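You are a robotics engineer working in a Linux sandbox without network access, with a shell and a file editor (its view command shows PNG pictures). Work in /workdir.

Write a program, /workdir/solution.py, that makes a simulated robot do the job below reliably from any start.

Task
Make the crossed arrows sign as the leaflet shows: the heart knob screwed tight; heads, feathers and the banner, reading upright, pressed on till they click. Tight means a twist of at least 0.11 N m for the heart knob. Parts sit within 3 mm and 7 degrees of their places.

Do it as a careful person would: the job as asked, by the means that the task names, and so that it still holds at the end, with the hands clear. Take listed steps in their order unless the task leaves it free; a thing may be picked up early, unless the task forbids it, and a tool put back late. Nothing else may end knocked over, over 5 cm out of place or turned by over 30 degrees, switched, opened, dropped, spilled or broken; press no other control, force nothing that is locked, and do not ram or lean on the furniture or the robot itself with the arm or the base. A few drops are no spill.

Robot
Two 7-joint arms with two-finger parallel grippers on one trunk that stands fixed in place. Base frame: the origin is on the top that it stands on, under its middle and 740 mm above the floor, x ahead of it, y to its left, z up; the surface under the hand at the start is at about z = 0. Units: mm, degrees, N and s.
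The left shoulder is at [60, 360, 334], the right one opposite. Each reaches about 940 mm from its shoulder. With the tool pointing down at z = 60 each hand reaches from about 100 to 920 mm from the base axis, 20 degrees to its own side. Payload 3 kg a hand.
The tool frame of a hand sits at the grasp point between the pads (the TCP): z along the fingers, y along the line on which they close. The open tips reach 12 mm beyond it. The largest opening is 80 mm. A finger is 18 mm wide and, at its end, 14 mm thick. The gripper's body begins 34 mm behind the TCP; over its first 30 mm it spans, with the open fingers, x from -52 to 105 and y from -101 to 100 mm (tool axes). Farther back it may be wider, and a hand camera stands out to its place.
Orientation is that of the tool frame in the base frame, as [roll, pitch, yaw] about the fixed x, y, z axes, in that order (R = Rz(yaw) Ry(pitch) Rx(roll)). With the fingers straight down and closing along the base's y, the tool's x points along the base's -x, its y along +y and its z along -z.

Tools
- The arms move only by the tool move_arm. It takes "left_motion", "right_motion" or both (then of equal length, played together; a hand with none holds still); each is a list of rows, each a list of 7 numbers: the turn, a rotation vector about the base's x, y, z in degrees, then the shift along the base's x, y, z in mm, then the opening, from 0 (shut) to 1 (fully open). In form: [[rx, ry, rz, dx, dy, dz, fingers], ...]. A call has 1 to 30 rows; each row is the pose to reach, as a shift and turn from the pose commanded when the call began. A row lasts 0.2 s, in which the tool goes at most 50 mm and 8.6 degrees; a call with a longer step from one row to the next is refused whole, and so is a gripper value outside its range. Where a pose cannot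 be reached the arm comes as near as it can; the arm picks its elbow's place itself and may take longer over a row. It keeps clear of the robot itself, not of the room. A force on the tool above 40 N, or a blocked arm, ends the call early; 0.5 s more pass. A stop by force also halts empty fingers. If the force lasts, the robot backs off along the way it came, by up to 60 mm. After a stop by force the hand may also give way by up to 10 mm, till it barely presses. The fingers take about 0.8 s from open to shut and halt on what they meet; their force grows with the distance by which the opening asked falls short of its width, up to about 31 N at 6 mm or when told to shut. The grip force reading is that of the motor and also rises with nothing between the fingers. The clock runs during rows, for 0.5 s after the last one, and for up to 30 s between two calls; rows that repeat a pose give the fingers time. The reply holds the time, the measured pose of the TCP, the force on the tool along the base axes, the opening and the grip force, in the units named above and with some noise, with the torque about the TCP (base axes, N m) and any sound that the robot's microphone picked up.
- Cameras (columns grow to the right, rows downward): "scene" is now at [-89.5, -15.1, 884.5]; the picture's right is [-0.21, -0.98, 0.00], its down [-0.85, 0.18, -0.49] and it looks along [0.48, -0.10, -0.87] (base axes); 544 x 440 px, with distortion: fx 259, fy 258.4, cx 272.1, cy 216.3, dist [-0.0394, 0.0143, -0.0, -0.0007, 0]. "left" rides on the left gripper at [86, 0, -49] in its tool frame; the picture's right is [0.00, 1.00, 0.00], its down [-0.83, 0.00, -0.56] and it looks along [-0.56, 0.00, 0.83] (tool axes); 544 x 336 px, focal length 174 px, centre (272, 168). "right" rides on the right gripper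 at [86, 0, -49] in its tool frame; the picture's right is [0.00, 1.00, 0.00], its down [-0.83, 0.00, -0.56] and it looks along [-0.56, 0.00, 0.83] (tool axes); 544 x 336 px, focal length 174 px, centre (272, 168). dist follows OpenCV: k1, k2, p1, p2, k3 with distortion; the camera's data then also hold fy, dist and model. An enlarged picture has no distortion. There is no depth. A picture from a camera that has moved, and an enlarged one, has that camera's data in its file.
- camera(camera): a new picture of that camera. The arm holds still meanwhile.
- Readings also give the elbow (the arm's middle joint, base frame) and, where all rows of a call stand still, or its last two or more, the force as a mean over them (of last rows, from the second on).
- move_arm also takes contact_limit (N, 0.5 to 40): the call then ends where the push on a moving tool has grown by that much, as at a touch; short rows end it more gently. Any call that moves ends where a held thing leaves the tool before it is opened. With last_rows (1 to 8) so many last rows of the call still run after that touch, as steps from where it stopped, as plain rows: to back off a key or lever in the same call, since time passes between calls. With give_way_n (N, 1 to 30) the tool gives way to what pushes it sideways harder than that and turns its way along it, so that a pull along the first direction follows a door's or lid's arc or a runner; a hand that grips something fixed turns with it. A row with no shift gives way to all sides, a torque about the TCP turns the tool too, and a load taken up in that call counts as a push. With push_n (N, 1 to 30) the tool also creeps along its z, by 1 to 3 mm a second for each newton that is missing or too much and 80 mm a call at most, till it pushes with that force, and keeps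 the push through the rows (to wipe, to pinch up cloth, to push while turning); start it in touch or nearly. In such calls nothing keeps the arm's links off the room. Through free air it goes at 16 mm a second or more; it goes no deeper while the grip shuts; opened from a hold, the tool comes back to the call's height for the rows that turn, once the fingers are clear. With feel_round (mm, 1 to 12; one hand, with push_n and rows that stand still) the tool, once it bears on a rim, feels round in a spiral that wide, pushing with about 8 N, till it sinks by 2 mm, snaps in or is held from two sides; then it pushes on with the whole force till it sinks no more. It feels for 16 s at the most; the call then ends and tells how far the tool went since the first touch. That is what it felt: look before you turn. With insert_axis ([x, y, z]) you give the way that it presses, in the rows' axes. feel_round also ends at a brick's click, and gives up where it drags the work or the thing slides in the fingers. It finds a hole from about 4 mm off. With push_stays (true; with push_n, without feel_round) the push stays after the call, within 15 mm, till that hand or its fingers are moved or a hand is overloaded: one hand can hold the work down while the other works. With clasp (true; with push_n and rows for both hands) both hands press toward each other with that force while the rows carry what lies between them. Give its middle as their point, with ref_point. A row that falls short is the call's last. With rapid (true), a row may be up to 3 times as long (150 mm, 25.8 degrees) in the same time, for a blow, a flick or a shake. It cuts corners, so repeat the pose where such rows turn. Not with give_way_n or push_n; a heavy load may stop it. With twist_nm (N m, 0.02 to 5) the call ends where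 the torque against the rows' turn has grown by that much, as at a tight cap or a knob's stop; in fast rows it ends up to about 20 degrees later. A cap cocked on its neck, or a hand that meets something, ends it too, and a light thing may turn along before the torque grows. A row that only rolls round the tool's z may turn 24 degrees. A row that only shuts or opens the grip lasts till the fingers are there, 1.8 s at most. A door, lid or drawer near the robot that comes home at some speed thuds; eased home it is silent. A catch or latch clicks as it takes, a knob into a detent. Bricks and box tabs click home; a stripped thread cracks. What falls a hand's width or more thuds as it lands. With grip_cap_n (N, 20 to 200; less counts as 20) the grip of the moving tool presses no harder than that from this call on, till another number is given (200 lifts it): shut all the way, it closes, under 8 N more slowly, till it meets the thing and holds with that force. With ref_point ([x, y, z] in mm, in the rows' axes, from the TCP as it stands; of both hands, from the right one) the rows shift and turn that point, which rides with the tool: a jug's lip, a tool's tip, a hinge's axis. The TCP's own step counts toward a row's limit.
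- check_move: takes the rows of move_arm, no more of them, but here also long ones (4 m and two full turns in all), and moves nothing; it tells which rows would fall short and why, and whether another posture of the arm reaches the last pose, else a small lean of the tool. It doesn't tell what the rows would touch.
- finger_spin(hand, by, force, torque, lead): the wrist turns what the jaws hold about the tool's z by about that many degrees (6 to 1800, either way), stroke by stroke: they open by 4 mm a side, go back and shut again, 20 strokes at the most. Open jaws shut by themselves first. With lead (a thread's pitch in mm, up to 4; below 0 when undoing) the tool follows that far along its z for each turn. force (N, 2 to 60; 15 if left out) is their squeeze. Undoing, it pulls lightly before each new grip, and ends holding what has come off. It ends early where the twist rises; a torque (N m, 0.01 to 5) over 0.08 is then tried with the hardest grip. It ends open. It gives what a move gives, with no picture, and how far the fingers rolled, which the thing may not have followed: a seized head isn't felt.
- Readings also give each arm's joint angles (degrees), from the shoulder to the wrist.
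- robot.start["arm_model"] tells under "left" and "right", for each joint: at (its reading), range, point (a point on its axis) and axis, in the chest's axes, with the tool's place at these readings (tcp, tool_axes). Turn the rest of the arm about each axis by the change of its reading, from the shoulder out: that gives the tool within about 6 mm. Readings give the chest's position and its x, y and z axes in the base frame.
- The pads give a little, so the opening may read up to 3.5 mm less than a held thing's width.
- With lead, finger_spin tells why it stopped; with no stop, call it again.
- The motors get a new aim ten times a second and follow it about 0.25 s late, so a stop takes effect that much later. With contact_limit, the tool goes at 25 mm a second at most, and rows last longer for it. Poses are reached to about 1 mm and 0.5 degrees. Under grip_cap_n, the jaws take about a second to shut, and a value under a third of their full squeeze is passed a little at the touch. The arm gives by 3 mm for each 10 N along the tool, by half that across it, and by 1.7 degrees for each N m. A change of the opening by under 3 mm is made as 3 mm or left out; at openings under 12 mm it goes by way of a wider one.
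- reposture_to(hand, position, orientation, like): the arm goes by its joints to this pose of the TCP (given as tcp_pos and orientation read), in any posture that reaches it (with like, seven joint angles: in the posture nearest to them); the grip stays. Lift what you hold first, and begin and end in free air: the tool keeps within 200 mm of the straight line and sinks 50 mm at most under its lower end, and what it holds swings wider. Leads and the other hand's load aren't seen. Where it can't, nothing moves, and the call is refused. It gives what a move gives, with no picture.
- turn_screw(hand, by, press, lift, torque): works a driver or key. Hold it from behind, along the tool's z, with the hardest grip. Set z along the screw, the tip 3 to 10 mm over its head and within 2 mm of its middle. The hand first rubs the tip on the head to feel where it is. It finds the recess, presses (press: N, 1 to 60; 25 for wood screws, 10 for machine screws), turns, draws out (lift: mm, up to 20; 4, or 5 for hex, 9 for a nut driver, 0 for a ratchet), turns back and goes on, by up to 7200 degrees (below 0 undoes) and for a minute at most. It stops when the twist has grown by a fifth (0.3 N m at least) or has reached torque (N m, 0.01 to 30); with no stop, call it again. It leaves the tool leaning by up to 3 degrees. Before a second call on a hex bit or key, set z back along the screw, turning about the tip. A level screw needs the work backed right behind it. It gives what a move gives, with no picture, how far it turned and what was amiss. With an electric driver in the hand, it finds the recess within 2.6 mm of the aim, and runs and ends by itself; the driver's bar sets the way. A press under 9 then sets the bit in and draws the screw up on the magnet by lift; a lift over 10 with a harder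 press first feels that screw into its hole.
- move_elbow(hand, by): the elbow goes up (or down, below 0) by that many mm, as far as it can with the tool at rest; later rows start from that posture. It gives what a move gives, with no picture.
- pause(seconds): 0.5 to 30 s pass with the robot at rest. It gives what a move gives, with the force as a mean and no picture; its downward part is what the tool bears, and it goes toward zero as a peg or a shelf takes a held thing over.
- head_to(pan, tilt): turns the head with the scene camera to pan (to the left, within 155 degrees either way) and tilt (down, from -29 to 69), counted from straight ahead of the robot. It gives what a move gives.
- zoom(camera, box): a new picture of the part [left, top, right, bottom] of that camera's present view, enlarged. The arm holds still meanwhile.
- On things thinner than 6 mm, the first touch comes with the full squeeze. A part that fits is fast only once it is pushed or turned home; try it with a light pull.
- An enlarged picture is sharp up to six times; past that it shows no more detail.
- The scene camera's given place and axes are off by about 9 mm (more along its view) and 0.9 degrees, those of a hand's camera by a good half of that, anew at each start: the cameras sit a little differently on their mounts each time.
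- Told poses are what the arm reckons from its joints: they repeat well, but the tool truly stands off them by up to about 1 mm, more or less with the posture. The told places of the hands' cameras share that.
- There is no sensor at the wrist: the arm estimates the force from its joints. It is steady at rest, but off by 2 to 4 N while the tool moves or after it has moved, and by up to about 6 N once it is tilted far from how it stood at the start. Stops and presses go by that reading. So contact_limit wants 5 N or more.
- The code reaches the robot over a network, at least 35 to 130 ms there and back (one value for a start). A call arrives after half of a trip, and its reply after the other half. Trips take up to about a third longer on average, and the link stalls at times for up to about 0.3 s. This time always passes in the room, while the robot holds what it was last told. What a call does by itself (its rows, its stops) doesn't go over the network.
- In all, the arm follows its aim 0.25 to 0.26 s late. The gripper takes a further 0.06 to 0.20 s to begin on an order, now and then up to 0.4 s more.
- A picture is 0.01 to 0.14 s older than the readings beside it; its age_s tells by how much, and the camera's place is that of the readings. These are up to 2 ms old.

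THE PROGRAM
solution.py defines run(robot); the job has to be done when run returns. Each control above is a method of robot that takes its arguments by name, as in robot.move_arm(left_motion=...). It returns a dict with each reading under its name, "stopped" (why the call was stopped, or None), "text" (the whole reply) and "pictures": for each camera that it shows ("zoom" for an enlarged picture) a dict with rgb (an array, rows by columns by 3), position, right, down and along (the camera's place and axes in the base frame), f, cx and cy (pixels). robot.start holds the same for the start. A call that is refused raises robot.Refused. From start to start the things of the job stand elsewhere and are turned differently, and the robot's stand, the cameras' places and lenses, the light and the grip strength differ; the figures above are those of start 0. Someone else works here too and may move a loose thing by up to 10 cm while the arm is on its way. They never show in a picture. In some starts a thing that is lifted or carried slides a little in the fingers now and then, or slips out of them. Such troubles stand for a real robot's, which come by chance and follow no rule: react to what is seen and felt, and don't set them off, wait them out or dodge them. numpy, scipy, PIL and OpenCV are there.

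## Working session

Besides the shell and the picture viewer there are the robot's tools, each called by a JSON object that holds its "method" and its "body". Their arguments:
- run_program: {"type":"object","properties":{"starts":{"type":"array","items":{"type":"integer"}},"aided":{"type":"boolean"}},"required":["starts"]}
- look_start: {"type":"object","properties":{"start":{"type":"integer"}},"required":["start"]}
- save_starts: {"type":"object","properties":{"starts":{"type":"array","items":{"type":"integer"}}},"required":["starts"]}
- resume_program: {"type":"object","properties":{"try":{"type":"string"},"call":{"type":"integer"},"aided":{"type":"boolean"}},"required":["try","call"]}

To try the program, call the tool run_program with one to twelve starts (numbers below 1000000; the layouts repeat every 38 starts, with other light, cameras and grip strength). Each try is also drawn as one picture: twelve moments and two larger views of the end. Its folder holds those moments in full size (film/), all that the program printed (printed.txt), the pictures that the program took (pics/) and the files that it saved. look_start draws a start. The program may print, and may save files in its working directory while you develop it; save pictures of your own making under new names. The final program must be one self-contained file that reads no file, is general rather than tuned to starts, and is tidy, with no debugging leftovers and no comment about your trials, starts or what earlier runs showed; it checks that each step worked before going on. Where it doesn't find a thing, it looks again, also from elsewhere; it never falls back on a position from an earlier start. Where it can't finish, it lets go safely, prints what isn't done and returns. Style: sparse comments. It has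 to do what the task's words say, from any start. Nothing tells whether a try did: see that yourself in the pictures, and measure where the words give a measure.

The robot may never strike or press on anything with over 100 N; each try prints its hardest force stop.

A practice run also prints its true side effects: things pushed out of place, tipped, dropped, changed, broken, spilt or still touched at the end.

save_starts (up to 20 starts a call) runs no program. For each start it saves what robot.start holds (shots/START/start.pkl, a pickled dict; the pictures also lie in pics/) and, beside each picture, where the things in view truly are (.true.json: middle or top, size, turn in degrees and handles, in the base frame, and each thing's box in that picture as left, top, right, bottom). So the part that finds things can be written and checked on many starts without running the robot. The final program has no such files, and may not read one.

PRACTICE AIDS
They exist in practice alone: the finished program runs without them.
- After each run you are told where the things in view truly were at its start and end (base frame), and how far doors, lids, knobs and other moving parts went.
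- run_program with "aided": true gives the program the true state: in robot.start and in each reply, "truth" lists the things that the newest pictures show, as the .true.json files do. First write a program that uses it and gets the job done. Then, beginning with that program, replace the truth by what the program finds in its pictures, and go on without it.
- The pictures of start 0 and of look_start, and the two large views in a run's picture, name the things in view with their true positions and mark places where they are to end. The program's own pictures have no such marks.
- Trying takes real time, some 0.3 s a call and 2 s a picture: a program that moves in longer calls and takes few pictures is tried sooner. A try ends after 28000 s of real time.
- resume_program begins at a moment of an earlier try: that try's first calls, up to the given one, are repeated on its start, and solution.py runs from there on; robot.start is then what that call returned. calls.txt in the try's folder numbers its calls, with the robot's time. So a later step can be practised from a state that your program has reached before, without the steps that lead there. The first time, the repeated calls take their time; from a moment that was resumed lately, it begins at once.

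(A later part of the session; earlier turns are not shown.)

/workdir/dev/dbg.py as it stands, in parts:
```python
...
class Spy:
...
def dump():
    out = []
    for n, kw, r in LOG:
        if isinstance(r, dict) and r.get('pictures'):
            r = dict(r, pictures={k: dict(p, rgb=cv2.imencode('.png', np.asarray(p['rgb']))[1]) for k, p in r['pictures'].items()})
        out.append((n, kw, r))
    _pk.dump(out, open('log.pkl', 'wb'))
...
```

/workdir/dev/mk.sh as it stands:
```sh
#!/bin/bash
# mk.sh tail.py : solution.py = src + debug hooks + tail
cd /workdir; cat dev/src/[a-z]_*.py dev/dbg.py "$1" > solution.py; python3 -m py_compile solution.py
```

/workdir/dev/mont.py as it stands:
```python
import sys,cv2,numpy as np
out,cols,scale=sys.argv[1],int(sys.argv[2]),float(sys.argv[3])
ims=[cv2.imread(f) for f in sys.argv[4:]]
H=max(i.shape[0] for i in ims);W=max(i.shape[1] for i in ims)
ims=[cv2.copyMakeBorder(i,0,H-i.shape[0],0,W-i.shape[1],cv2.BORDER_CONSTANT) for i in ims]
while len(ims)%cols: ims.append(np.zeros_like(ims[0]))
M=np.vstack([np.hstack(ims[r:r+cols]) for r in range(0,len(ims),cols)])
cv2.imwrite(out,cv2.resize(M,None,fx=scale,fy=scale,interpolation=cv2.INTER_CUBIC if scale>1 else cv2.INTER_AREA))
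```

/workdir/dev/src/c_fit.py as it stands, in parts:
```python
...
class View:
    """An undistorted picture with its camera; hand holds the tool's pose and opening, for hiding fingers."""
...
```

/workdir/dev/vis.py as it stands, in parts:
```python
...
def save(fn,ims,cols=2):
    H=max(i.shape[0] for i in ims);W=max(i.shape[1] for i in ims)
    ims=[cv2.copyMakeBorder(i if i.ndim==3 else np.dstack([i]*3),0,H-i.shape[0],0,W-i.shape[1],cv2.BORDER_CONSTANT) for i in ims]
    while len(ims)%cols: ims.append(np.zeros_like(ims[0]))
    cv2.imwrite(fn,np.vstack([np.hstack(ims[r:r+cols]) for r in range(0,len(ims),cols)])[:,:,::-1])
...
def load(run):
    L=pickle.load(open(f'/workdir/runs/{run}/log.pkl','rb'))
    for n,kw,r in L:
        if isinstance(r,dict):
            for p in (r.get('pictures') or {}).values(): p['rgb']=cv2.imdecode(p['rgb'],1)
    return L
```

{"method": "run_program", "body": {"starts": [41,49,56,62,72,111], "aided": true}}

```text
start 41: the program ran to its end; ended at 7 s after 3 calls; force stops 1, the hardest at 143 N; side effects: none; picture: runs/015_start41/film.png
truly, at the start (base frame, mm): round sign middle [381.0, -510.0, 21.0], turned -85.0 degrees; white arrow shaft middle [358.0, -322.0, 12.0], turned -15.0 degrees; brown arrow shaft middle [88.0, -645.0, 12.0], turned -111.0 degrees; white arrow head middle [142.0, -459.0, 5.0], turned 42.0 degrees; white arrow feather middle [310.0, -202.0, 5.0], turned 146.0 degrees; brown arrow head middle [154.0, -264.0, 5.0], turned -112.0 degrees; brown arrow feather middle [189.0, -806.0, 5.0], turned -54.0 degrees; heart knob middle [378.0, -777.0, 13.0], turned 139.0 degrees; word banner middle [250.0, -712.0, 5.0], turned -179.0 degrees; red short wedge block middle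 [422.0, -67.0, 9.0], turned -3.0 degrees; pink long wedge block middle [428.0, 6.0, 9.0], turned 4.0 degrees; white square block middle [428.0, 77.0, 9.0], turned -176.0 degrees; pink slim slant block middle [283.0, -69.0, 9.0], turned 4.0 degrees; red square block middle [283.0, 4.0, 9.0], turned -178.0 degrees
truly, at the end (base frame, mm): round sign middle [381.0, -510.0, 21.0], turned -85.0 degrees; white arrow shaft middle [358.0, -322.0, 12.0], turned -15.0 degrees; brown arrow shaft middle [88.0, -645.0, 12.0], turned -111.0 degrees; white arrow feather middle [310.0, -202.0, 5.0], turned 146.0 degrees; brown arrow head middle [154.0, -264.0, 5.0], turned -112.0 degrees; brown arrow feather middle [189.0, -806.0, 5.0], turned -54.0 degrees; heart knob middle [378.0, -777.0, 13.0], turned 139.0 degrees; word banner middle [250.0, -712.0, 5.0], turned -179.0 degrees; teal wide slant block middle [428.0, 579.0, 9.0], turned 2.0 degrees; pink slim slant block middle [428.0, 506.0, 9.0], turned 177.0 degrees; red short wedge block middle [276.0, 504.0, 9.0], turned -178.0 degrees; pink long wedge block middle [428.0, 431.0, 9.0], turned 177.0 degrees
   STOP 3 reposture_to stopped (left hand): the force on the tool passed its limit at 143 N (the readings are from after the stop); the commanded pose is now the measured on
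Traceback (most recent call last):
  File "solution.py", line 664, in run
    for a in (R,L): park(a)
                    ~~~~^^^
  File "solution.py", line 659, in park
    s=np.sign(a.base[1]); a.travel(tool(215,s*705,340,s*66))
                          ~~~~~~~~^^^^^^^^^^^^^^^^^^^^^^^^^^
  File "solution.py", line 602, in travel
    self.swing(posture)
    ~~~~~~~~~~^^^^^^^^^
  File "solution.py", line 586, in swing
    raise Trouble(f'the {self.side} arm was stopped ({reply["stopped"]})')
<run_path>.Trouble: the left arm was stopped (stopped (left hand): the force on the tool passed its limit at 143 N (the readings are from after the stop); the commanded pose is now the measured one)

start 49: the program ran to its end; ended at 14 s after 16 calls; force stops 0; side effects: none; picture: runs/015_start49/film.png
truly, at the start (base frame, mm): round sign middle [339.0, -441.0, 21.0], turned -87.0 degrees; white arrow shaft middle [438.0, -181.0, 12.0], turned -95.0 degrees; brown arrow shaft middle [281.0, -634.0, 12.0], turned 24.0 degrees; white arrow head middle [420.0, -745.0, 5.0], turned 146.0 degrees; white arrow feather middle [100.0, -176.0, 5.0], turned -175.0 degrees; brown arrow head middle [278.0, -123.0, 5.0], turned -45.0 degrees; brown arrow feather middle [521.0, -767.0, 5.0], turned -167.0 degrees; heart knob middle [117.0, -681.0, 13.0], turned -101.0 degrees; word banner middle [475.0, -646.0, 5.0], turned 64.0 degrees; leaflet middle [607.0, -287.0, 133.0], turned -87.0 degrees; red short wedge block middle [422.0, 33.0, 9.0], turned -3.0 degrees; pink long wedge block middle [428.0, 106.0, 9.0], turned 4.0 degrees; white square block middle [428.0, 177.0, 9.0], turned -176.0 degrees; pink slim slant block middle [283.0, 31.0, 9.0],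 turned 4.0 degrees; red square block middle [283.0, 104.0, 9.0], turned -178.0 degrees
truly, at the end (base frame, mm): round sign middle [339.0, -441.0, 21.0], turned -87.0 degrees; white arrow shaft middle [438.0, -181.0, 12.0], turned -95.0 degrees; brown arrow shaft middle [281.0, -634.0, 12.0], turned 24.0 degrees; white arrow head middle [420.0, -745.0, 5.0], turned 146.0 degrees; white arrow feather middle [100.0, -176.0, 5.0], turned -175.0 degrees; brown arrow head middle [278.0, -123.0, 5.0], turned -45.0 degrees; brown arrow feather middle [521.0, -767.0, 5.0], turned -167.0 degrees; heart knob middle [117.0, -681.0, 13.0], turned -101.0 degrees; word banner middle [475.0, -646.0, 5.0], turned 64.0 degrees; red short wedge block middle [276.0, 604.0, 9.0], turned -178.0 degrees; teal wide slant block middle [428.0, 679.0, 9.0], turned 2.0 degrees; pink slim slant block middle [428.0, 606.0, 9.0], turned 177.0 degrees; pink long wedge block middle [428.0, 531.0, 9.0], turned 177.0 degrees

start 56: the program ran to its end; ended at 15 s after 16 calls; force stops 0; side effects: none; picture: runs/015_start56/film.png
truly, at the start (base frame, mm): round sign middle [263.0, -32.0, 21.0], turned 78.0 degrees; white arrow shaft middle [496.0, 30.0, 12.0], turned -91.0 degrees; brown arrow shaft middle [461.0, -248.0, 12.0], turned -102.0 degrees; white arrow head middle [164.0, -231.0, 5.0], turned -157.0 degrees; white arrow feather middle [257.0, 204.0, 5.0], turned -178.0 degrees; brown arrow head middle [427.0, 276.0, 5.0], turned 90.0 degrees; brown arrow feather middle [265.0, -312.0, 5.0], turned -140.0 degrees; heart knob middle [306.0, -398.0, 13.0], turned 175.0 degrees; word banner middle [348.0, -247.0, 5.0], turned -98.0 degrees; leaflet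 middle [632.0, -15.0, 133.0], turned -90.0 degrees; light switch rocker middle [734.0, -450.0, 453.0], turned to 7.0 degrees (shut -7.0, open 7.0)
truly, at the end (base frame, mm): round sign middle [263.0, -32.0, 21.0], turned 78.0 degrees; white arrow shaft middle [496.0, 30.0, 12.0], turned -91.0 degrees; brown arrow shaft middle [461.0, -248.0, 12.0], turned -102.0 degrees; white arrow head middle [164.0, -231.0, 5.0], turned -157.0 degrees; white arrow feather middle [257.0, 204.0, 5.0], turned -178.0 degrees; brown arrow head middle [427.0, 276.0, 5.0], turned 90.0 degrees; brown arrow feather middle [265.0, -312.0, 5.0], turned -140.0 degrees; heart knob middle [306.0, -398.0, 13.0], turned 175.0 degrees; word banner middle [348.0, -247.0, 5.0], turned -98.0 degrees; quilt frame middle [358.0, 755.0, 18.0], turned -90.0 degrees; teal wide slant block middle [283.0, 577.0, 9.0], turned -176.0 degrees; red square block middle [283.0, 504.0, 9.0], turned -178.0 degrees; white square block middle [428.0, 577.0, 9.0], turned -176.0 degrees; pink slim slant block middle [283.0, 431.0, 9.0], turned 4.0 degrees; pink long wedge block middle [428.0, 506.0, 9.0], turned 4.0 degrees
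truly, parts that move: light switch rocker turns from -7 (shut) to 7 (open) degrees: 7 at the start, 7 to 7 on the way, 7 at the end

start 62: the program ran to its end; ended at 16 s after 16 calls; force stops 0; side effects: none; picture: runs/015_start62/film.png
truly, at the start (base frame, mm): round sign middle [365.0, -462.0, 21.0], turned -89.0 degrees; white arrow shaft middle [343.0, -229.0, 12.0], turned 66.0 degrees; brown arrow shaft middle [210.0, -670.0, 12.0], turned -161.0 degrees; white arrow head middle [115.0, -514.0, 5.0], turned 167.0 degrees; white arrow feather middle [216.0, -231.0, 5.0], turned 51.0 degrees; brown arrow head middle [447.0, -82.0, 5.0], turned 9.0 degrees; brown arrow feather middle [254.0, -775.0, 5.0], turned -13.0 degrees; heart knob middle [563.0, -727.0, 13.0], turned 168.0 degrees; word banner middle [368.0, -707.0, 5.0], turned 167.0 degrees; red short wedge block middle [422.0, 33.0, 9.0], turned -3.0 degrees; pink long wedge block middle [428.0, 106.0, 9.0], turned 4.0 degrees; white square block middle [428.0, 177.0, 9.0], turned -176.0 degrees; leaflet middle [619.0, -428.0, 133.0], turned -88.0 degrees; pink slim slant block middle [283.0, 31.0, 9.0], turned 4.0 degrees
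truly, at the end (base frame, mm): round sign middle [365.0, -462.0, 21.0], turned -89.0 degrees; white arrow shaft middle [343.0, -229.0, 12.0], turned 66.0 degrees; brown arrow shaft middle [210.0, -670.0, 12.0], turned -161.0 degrees; white arrow head middle [115.0, -514.0, 5.0], turned 167.0 degrees; white arrow feather middle [216.0, -231.0, 5.0], turned 51.0 degrees; brown arrow head middle [447.0, -82.0, 5.0], turned 9.0 degrees; brown arrow feather middle [254.0, -775.0, 5.0], turned -13.0 degrees; heart knob middle [563.0, -727.0, 13.0], turned 168.0 degrees; word banner middle [368.0, -707.0, 5.0], turned 167.0 degrees; red short wedge block middle [276.0, 604.0, 9.0], turned -178.0 degrees; teal wide slant block middle [428.0, 679.0, 9.0], turned 2.0 degrees; pink slim slant block middle [428.0, 606.0, 9.0], turned 177.0 degrees; pink long wedge block middle [428.0, 531.0, 9.0], turned 177.0 degrees

start 72: the program ran to its end; ended at 13 s after 16 calls; force stops 0; side effects: none; picture: runs/015_start72/film.png
truly, at the start (base frame, mm): round sign middle [295.0, -353.0, 21.0], turned 139.0 degrees; white arrow shaft middle [282.0, -81.0, 12.0], turned 176.0 degrees; brown arrow shaft middle [506.0, -523.0, 12.0], turned 92.0 degrees; white arrow head middle [405.0, -588.0, 5.0], turned 84.0 degrees; white arrow feather middle [433.0, 3.0, 5.0], turned -117.0 degrees; brown arrow head middle [329.0, 34.0, 5.0], turned 97.0 degrees; heart knob middle [371.0, -677.0, 13.0], turned 173.0 degrees; word banner middle [600.0, -628.0, 5.0], turned -118.0 degrees; leaflet middle [632.0, -315.0, 133.0], turned -90.0 degrees; red short wedge block middle [421.0, 133.0, 9.0], turned -3.0 degrees; pink long wedge block middle [428.0, 206.0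, 9.0], turned 4.0 degrees; light switch rocker middle [734.0, -750.0, 453.0], turned to 7.0 degrees (shut -7.0, open 7.0); pink slim slant block middle [283.0, 131.0, 9.0], turned 4.0 degrees
truly, at the end (base frame, mm): round sign middle [295.0, -353.0, 21.0], turned 139.0 degrees; white arrow shaft middle [282.0, -81.0, 12.0], turned 176.0 degrees; brown arrow shaft middle [506.0, -523.0, 12.0], turned 92.0 degrees; white arrow head middle [405.0, -588.0, 5.0], turned 84.0 degrees; white arrow feather middle [433.0, 3.0, 5.0], turned -117.0 degrees; brown arrow head middle [329.0, 34.0, 5.0], turned 97.0 degrees; brown arrow feather middle [141.0, -613.0, 5.0], turned -22.0 degrees; heart knob middle [371.0, -677.0, 13.0], turned 173.0 degrees; word banner middle [600.0, -628.0, 5.0], turned -118.0 degrees; red short wedge block middle [276.0, 704.0, 9.0], turned -178.0 degrees; pink slim slant block middle [428.0, 706.0, 9.0], turned 177.0 degrees; pink long wedge block middle [428.0, 631.0, 9.0], turned 177.0 degrees; quilt frame middle [358.0, 455.0, 18.0], turned -90.0 degrees
truly, parts that move: light switch rocker turns from -7 (shut) to 7 (open) degrees: 7 at the start, 7 to 7 on the way, 7 at the end

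start 111: the program ran to its end; ended at 16 s after 16 calls; force stops 0; side effects: none; picture: runs/015_start111/film.png
truly, at the start (base frame, mm): round sign middle [321.0, -247.0, 21.0], turned -88.0 degrees; white arrow shaft middle [323.0, -42.0, 12.0], turned -4.0 degrees; brown arrow shaft middle [317.0, -494.0, 12.0], turned 102.0 degrees; white arrow feather middle [124.0, -208.0, 5.0], turned 109.0 degrees; brown arrow head middle [444.0, 70.0, 5.0], turned 87.0 degrees; brown arrow feather middle [426.0, -553.0, 5.0], turned -173.0 degrees; heart knob middle [403.0, -667.0, 13.0], turned 100.0 degrees; leaflet middle [560.0, -285.0, 133.0], turned -90.0 degrees; light switch rocker middle [684.0, -700.0, 453.0], turned to 7.0 degrees (shut -7.0, open 7.0); red short wedge block middle [371.0, 183.0, 9.0], turned -3.0 degrees
truly, at the end (base frame, mm): round sign middle [321.0, -247.0, 21.0], turned -88.0 degrees; white arrow shaft middle [323.0, -42.0, 12.0], turned -4.0 degrees; brown arrow shaft middle [317.0, -494.0, 12.0], turned 102.0 degrees; white arrow head middle [160.0, -456.0, 5.0], turned -136.0 degrees; white arrow feather middle [124.0, -208.0, 5.0], turned 109.0 degrees; brown arrow head middle [444.0, 70.0, 5.0], turned 87.0 degrees; brown arrow feather middle [426.0, -553.0, 5.0], turned -173.0 degrees; heart knob middle [403.0, -667.0, 13.0], turned 100.0 degrees; word banner middle [121.0, -592.0, 5.0], turned 75.0 degrees; red short wedge block middle [226.0, 754.0, 9.0], turned -178.0 degrees; pink long wedge block middle [378.0, 681.0, 9.0], turned 177.0 degrees; pink slim slant block middle [378.0, 756.0, 9.0], turned 177.0 degrees; teal wide slant block middle [378.0, 829.0, 9.0], turned 2.0 degrees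; quilt frame middle [308.0, 505.0, 18.0], turned -90.0 degrees
truly, parts that move: light switch rocker turns from -7 (shut) to 7 (open) degrees: 7 at the start, 7 to 7 on the way, 7 at the end
```

```bash
cd /workdir; cat > dev/t9.py <<'E'
from vis import *
L=load('015_start41')
st=L[0][2]
for n,kw,r in L:
    print(n,{k:np.round(v) for k,v in kw.items() if k!='hand'},kw.get('hand'))
    for h in('left','right'): print('    ',h,r[h+'_tcp_pos'],r[h+'_orientation'],r[h+'_joint angles'],r[h+'_wrist_force'],r['time_s'])
print(r['text'][:600])
E
python3 dev/t9.py; ls runs/015_start41/film; python3 dev/mont.py dev/v.png 3 1 runs/015_start41/film/*{04,06,08,09,10,11}*.png
```

```text
start {} None
     left [534.3, -107.3, 349.1] [-180.0, 0.0, -180.0] [43.6, 20.5, 1.2, 88.3, -0.5, 71.3, 44.9] [0.0, 0.0, 0.0] 0.0
     right [69.2, -779.5, 328.9] [-180.0, 0.0, -180.0] [-85.7, -22.0, -3.0, 142.2, -1.3, 59.8, -87.8] [0.0, 0.0, 0.0] 0.0
reposture_to {'position': array([ 215., -705.,  340.]), 'orientation': array([-180.,    0.,  114.]), 'like': array([-73., -31.,   7., 148.,   4.,  63.,  -3.])} right
     left [534.2, -107.3, 349.1] [-180.0, 0.0, -180.0] [43.5, 20.4, 1.2, 88.3, -0.5, 71.3, 44.9] [-0.1, 0.3, -0.1] 2.8
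     right [215.5, -705.1, 339.6] [179.9, 0.1, 113.7] [-74.2, -30.7, 7.7, 147.6, 4.6, 62.9, -3.4] [-1.5, -1.3, 0.8] 2.8
reposture_to {'position': array([497., 261., 397.]), 'orientation': array([164.,   2., 171.]), 'like': array([ 15., -20.,   4., 131., -15.,  70.,  14.])} left
     left [497.1, 261.8, 396.6] [164.5, 2.3, 170.6] [14.1, -19.8, 4.2, 130.8, -15.2, 69.7, 14.3] [0.5, -0.8, 0.0] 4.8
     right [215.6, -705.0, 339.6] [179.8, 0.1, 113.9] [-74.2, -30.7, 7.7, 147.5, 4.6, 63.0, -3.5] [-1.0, -1.1, 0.8] 4.8
reposture_to {'position': array([215., 705., 340.]), 'orientation': array([-180.,    0., -114.]), 'like': array([-46., -32., -18., 147., -10.,  64.,   9.])} left
     left [387.4, 599.0, 367.8] [173.8, 1.4, -142.3] [-23.1, -27.4, -9.3, 140.9, -11.6, 66.0, 11.1] [-0.4, -3.5, 1.2] 6.8
     right [214.8, -705.5, 339.5] [179.8, 0.1, 113.8] [-74.2, -30.7, 7.6, 147.5, 4.6, 62.9, -3.6] [-0.9, -1.2, -0.3] 6.8
time_s: 6.8
left_tcp_pos: [387.4, 599.0, 367.8]
left_orientation: [173.8, 1.4, -142.3]
left_wrist_force: [-0.4, -3.5, 1.2]
left_moment: [0.08, 0.07, 0.11]
left_width: 80.0
left_finger_force: 0.1
left_joint angles: [-23.1, -27.4, -9.3, 140.9, -11.6, 66.0, 11.1]
left_elbow: [-13.1, 343.0, 652.0]
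right_tcp_pos: [214.8, -705.5, 339.5]
right_orientation: [179.8, 0.1, 113.8]
right_wrist_force: [-0.9, -1.2, -0.3]
right_moment: [0.06, 0.01, 0.15]
right_width: 80.0
right_finger_force: 0.1
right_joint angles: [-74.2, -30.7, 7.6, 147.5, 4.6, 62.9, -3.6]
right_elbow: [46.1, -269.9, 648.0]
chest position: 
00_0s.png
01_0s.png
02_0s.png
03_7s.png
04_7s.png
05_7s.png
06_7s.png
07_7s.png
08_7s.png
09_7s.png
10_7s.png
11_7s.png
```

View /workdir/runs/015_start41/film.png

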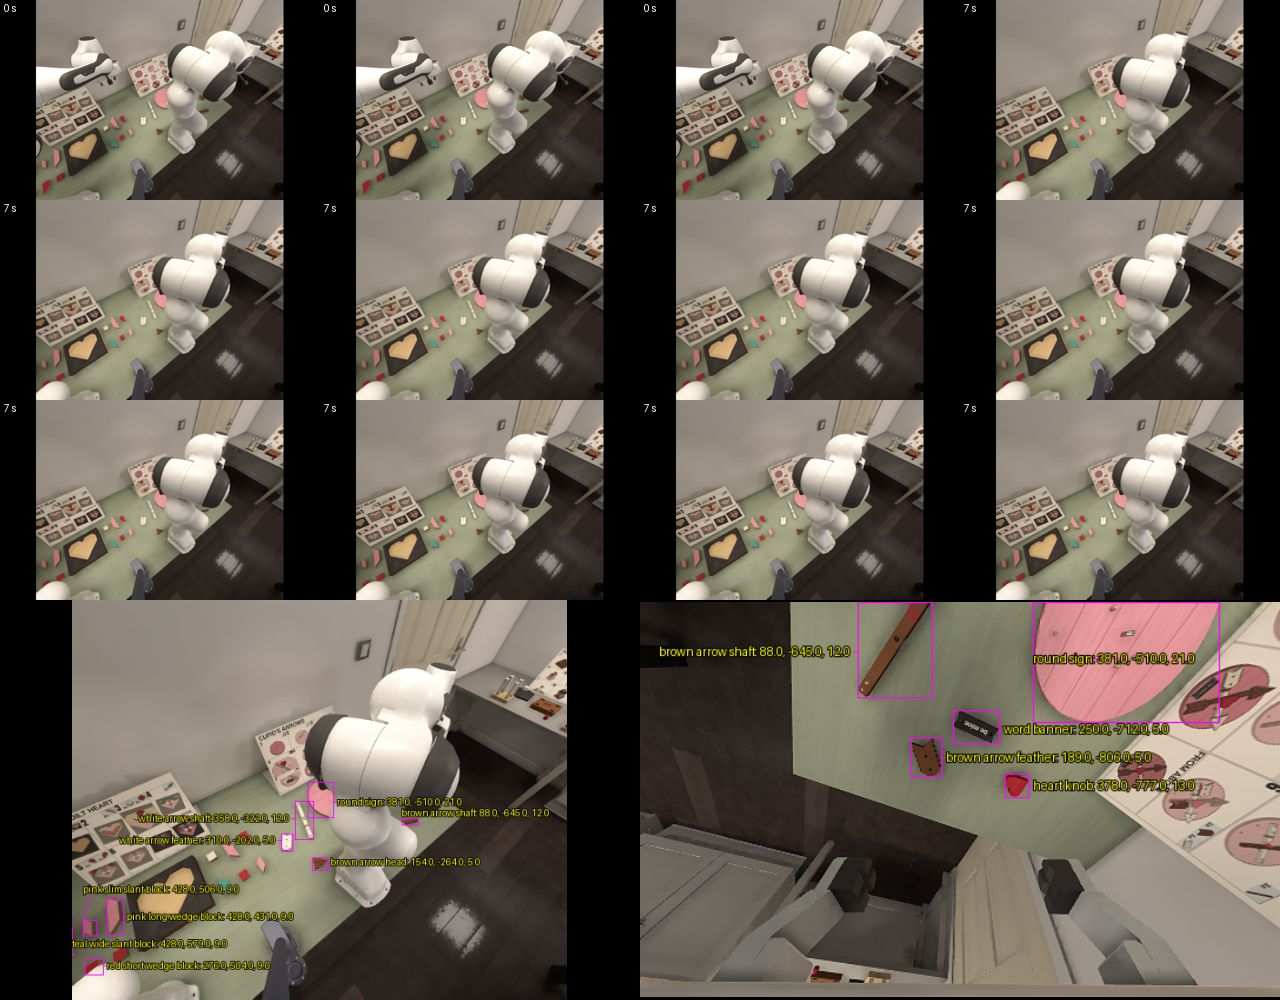

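```bash
cd /workdir; cat > dev/x3.py <<'E'
def run(robot):
    robot=Spy(robot)
    for pan in (60,125,-65,-130):
        robot.head_to(pan=pan,tilt=40); robot.camera(camera='scene')
    dump()
E
dev/mk.sh dev/x3.py
```

```text
(no output)
```

{"method": "run_program", "body": {"starts": [41,36]}}

```text
start 41: the program ran to its end; ended at 10 s after 8 calls; force stops 0; side effects: none; picture: runs/016_start41/film.png
truly, at the start (base frame, mm): round sign middle [381.0, -510.0, 21.0], turned -85.0 degrees; white arrow shaft middle [358.0, -322.0, 12.0], turned -15.0 degrees; brown arrow shaft middle [88.0, -645.0, 12.0], turned -111.0 degrees; white arrow head middle [142.0, -459.0, 5.0], turned 42.0 degrees; white arrow feather middle [310.0, -202.0, 5.0], turned 146.0 degrees; brown arrow head middle [154.0, -264.0, 5.0], turned -112.0 degrees; brown arrow feather middle [189.0, -806.0, 5.0], turned -54.0 degrees; heart knob middle [378.0, -777.0, 13.0], turned 139.0 degrees; word banner middle [250.0, -712.0, 5.0], turned -179.0 degrees; red short wedge block middle [422.0, -67.0, 9.0], turned -3.0 degrees; pink long wedge block middle [428.0, 6.0, 9.0], turned 4.0 degrees; white square block middle [428.0, 77.0, 9.0], turned -176.0 degrees; pink slim slant block middle [283.0, -69.0, 9.0], turned 4.0 degrees; red square block middle [283.0, 4.0, 9.0], turned -178.0 degrees
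truly, at the end (base frame, mm): round sign middle [381.0, -510.0, 21.0], turned -85.0 degrees; white arrow shaft middle [358.0, -322.0, 12.0], turned -15.0 degrees; brown arrow shaft middle [88.0, -645.0, 12.0], turned -111.0 degrees; white arrow head middle [142.0, -459.0, 5.0], turned 42.0 degrees; white arrow feather middle [310.0, -202.0, 5.0], turned 146.0 degrees; brown arrow head middle [154.0, -264.0, 5.0], turned -112.0 degrees; brown arrow feather middle [189.0, -806.0, 5.0], turned -54.0 degrees; heart knob middle [378.0, -777.0, 13.0], turned 139.0 degrees; word banner middle [250.0, -712.0, 5.0], turned -179.0 degrees; red short wedge block middle [422.0, -67.0, 9.0], turned -3.0 degrees; pink long wedge block middle [428.0, 6.0, 9.0], turned 4.0 degrees; white square block middle [428.0, 77.0, 9.0], turned -176.0 degrees; pink slim slant block middle [283.0, -69.0, 9.0], turned 4.0 degrees

start 36: the program ran to its end; ended at 9 s after 8 calls; force stops 0; side effects: none; picture: runs/016_start36/film.png
truly, at the start (base frame, mm): round sign middle [202.0, 88.0, 21.0], turned -168.0 degrees; white arrow shaft middle [492.0, 331.0, 12.0], turned 7.0 degrees; brown arrow shaft middle [249.0, -422.0, 12.0], turned 172.0 degrees; white arrow head middle [225.0, -200.0, 5.0], turned -179.0 degrees; white arrow feather middle [317.0, 341.0, 5.0], turned 26.0 degrees; brown arrow head middle [426.0, 156.0, 5.0], turned 162.0 degrees; brown arrow feather middle [459.0, -202.0, 5.0], turned 60.0 degrees; heart knob middle [313.0, -348.0, 13.0], turned 9.0 degrees; word banner middle [180.0, -98.0, 5.0], turned 177.0 degrees; leaflet middle [632.0, -15.0, 133.0], turned -90.0 degrees; light switch rocker middle [734.0, -450.0, 453.0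], turned to 7.0 degrees (shut -7.0, open 7.0); red short wedge block middle [422.0, 433.0, 9.0], turned -3.0 degrees
truly, at the end (base frame, mm): white arrow shaft middle [492.0, 331.0, 12.0], turned 7.0 degrees; brown arrow head middle [426.0, 156.0, 5.0], turned 162.0 degrees; brown arrow feather middle [459.0, -202.0, 5.0], turned 60.0 degrees; leaflet middle [632.0, -15.0, 133.0], turned -90.0 degrees
truly, parts that move: light switch rocker turns from -7 (shut) to 7 (open) degrees: 7 at the start, 7 to 7 on the way, 7 at the end
```

```bash
cd /workdir; python3 dev/mont.py dev/v.png 4 0.8 runs/016_start41/pics/*scene.png runs/016_start36/pics/*scene.png; ls runs/016_start41/pics/
```

```text
000_left.json
000_left.png
000_right.json
000_right.png
000_scene.json
000_scene.png
002_scene.json
002_scene.png
004_scene.json
004_scene.png
006_scene.json
006_scene.png
008_scene.json
008_scene.png
```

View /workdir/dev/v.png

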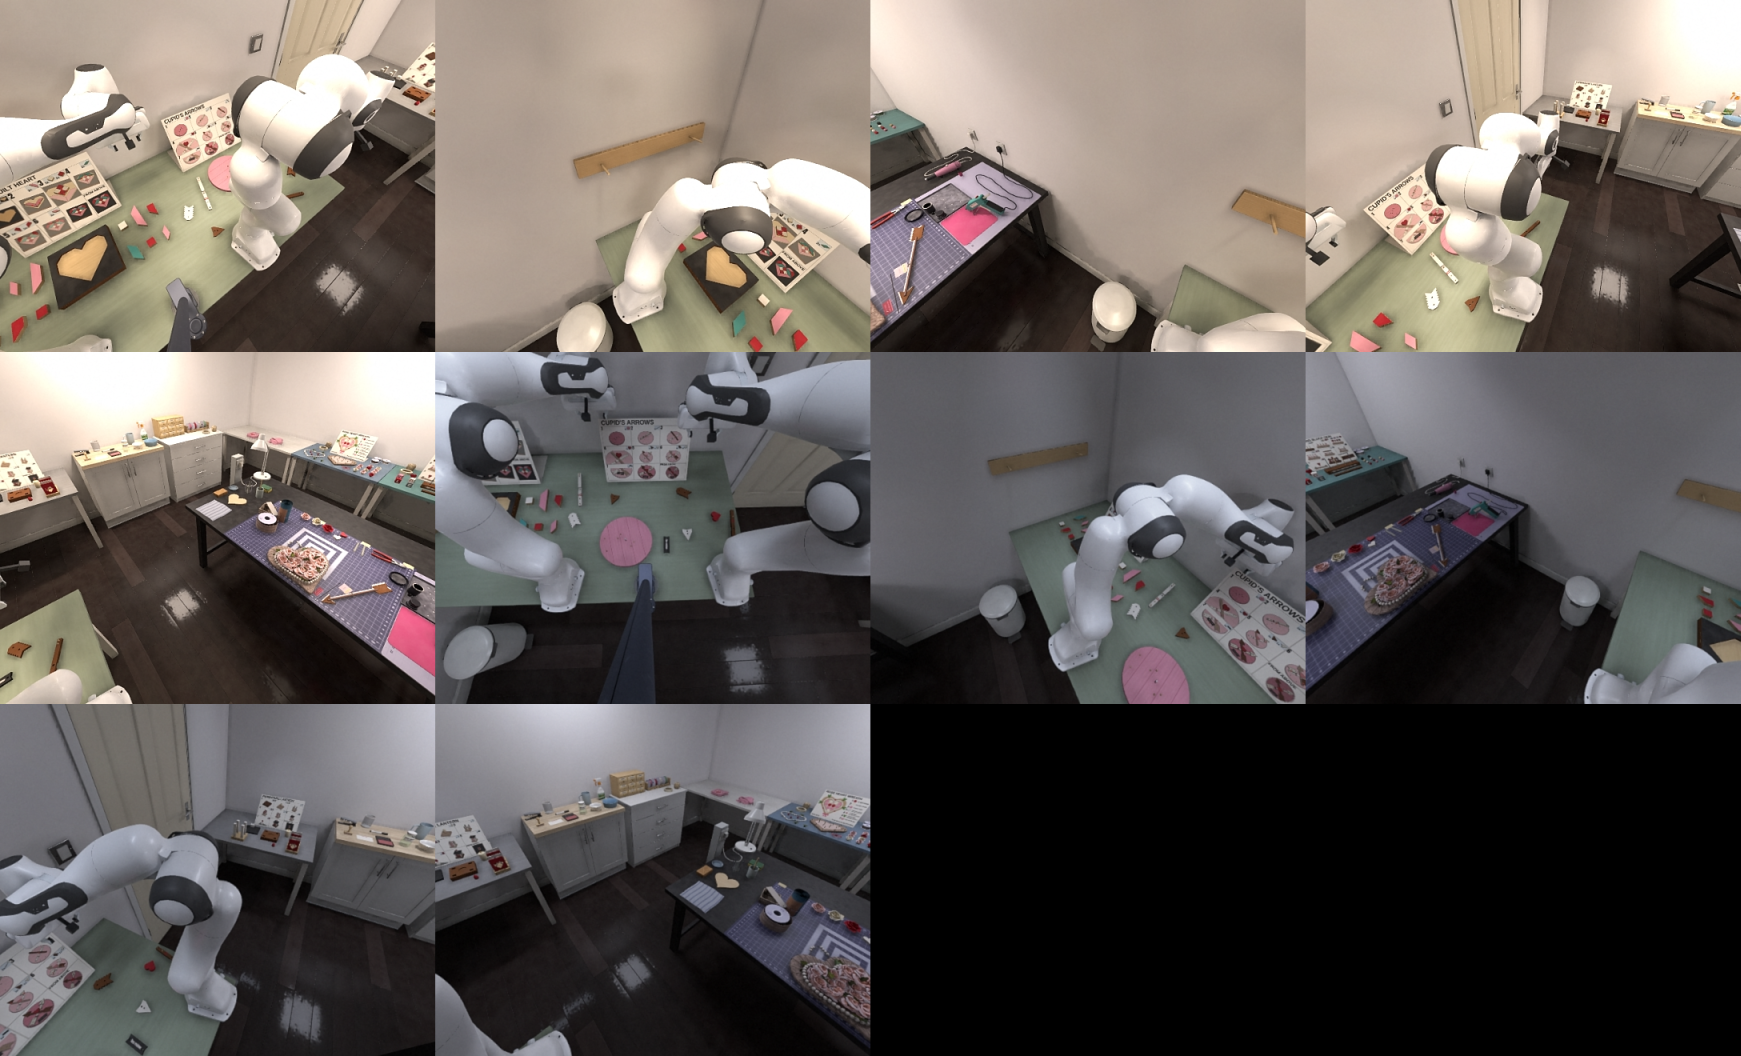

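```bash
cd /workdir
cat > dev/src/d_find.py <<'E'
# ---------------------------------------------------------------- finding things

def shades(view):
    """Per pixel, against the table's own colour: redness, blueness and brightness, all as logarithms."""
    logs = np.log(cv2.GaussianBlur(view.rgb, (0, 0), 0.8).clip(0, 255) + 8)
    tones = np.dstack([logs[..., 0] - logs[..., 1], logs[..., 2] - logs[..., 1], logs.mean(2)])
    lit = tones[::2, ::2][tones[::2, ::2, 2] > 3.9]
    counts, reds, blues = np.histogram2d(lit[:, 0], lit[:, 1], np.arange(-0.6, 0.6, 0.01))
    counts = ndimage.gaussian_filter(counts, 2)
    peaks = np.argwhere((counts == ndimage.maximum_filter(counts, 7)) & (counts >= 0.08 * counts.max()))
    i, j = peaks[peaks.sum(1).argmin()]
    table = lit[norm(lit[:, :2] - (reds[i], blues[j]), axis=1) < 0.05]
    return tones - np.median(table, 0) if len(table) else tones


def colours(tones):
    """Per pixel, how far it looks like each material, from 0 to 1."""
    red, blue, bright = np.moveaxis(tones, -1, 0)

    def over(value, limit, soft):
        return np.clip((value - limit) / soft / 2 + 0.5, 0, 1)

    grey = over(-red, -0.42, 0.08) * over(red + blue, 0.13, 0.06) * over(blue, -0.03, 0.05)
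    return {'table': over(-np.hypot(red, blue), -0.12, 0.04) * over(bright, -1.0, 0.2) * over(-bright, -0.55, 0.15),
            'white': grey * over(bright, -0.3, 0.2),
            'black': over(-red, -0.42, 0.08) * over(-bright, 0.7, 0.15) * over(red + blue, 0.05, 0.1),
            'brown': over(red, 0.38, 0.08) * over(-red, -1.05, 0.1) * over(-blue, -0.02, 0.06),
            'red': over(red, 0.9, 0.12) * over(blue, 0.05, 0.08),
            'pink': over(red, 0.35, 0.08) * over(-red, -0.9, 0.1) * over(blue, 0.15, 0.06)}


E
cat > dev/t10.py <<'E'
from vis import *
ims=[]
PAL=dict(table=(0,110,0),white=(255,255,255),black=(0,0,255),brown=(255,160,0),red=(255,0,0),pink=(255,120,220))
def paint(c): return sum(c[k][...,None]*np.array(v) for k,v in PAL.items()).clip(0,255).astype(np.uint8)
if __name__=='__main__':
  for run,idx in (('015_start49',(1,2,7)),('015_start56',(2,5,6)),('015_start111',(1,5,8))):
    P=[next(iter(r['pictures'].values())) for n,kw,r in load(run) if n in('zoom','camera')][1:]
    for i in idx:
        v=View(P[i]); ims+=[cv2.resize(x,(408,300)) for x in (v.rgb.astype(np.uint8),paint(colours(shades(v))))]
  save('dev/v.png',ims,4)
E
python3 dev/t10.py
```

```text
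(no output)
```

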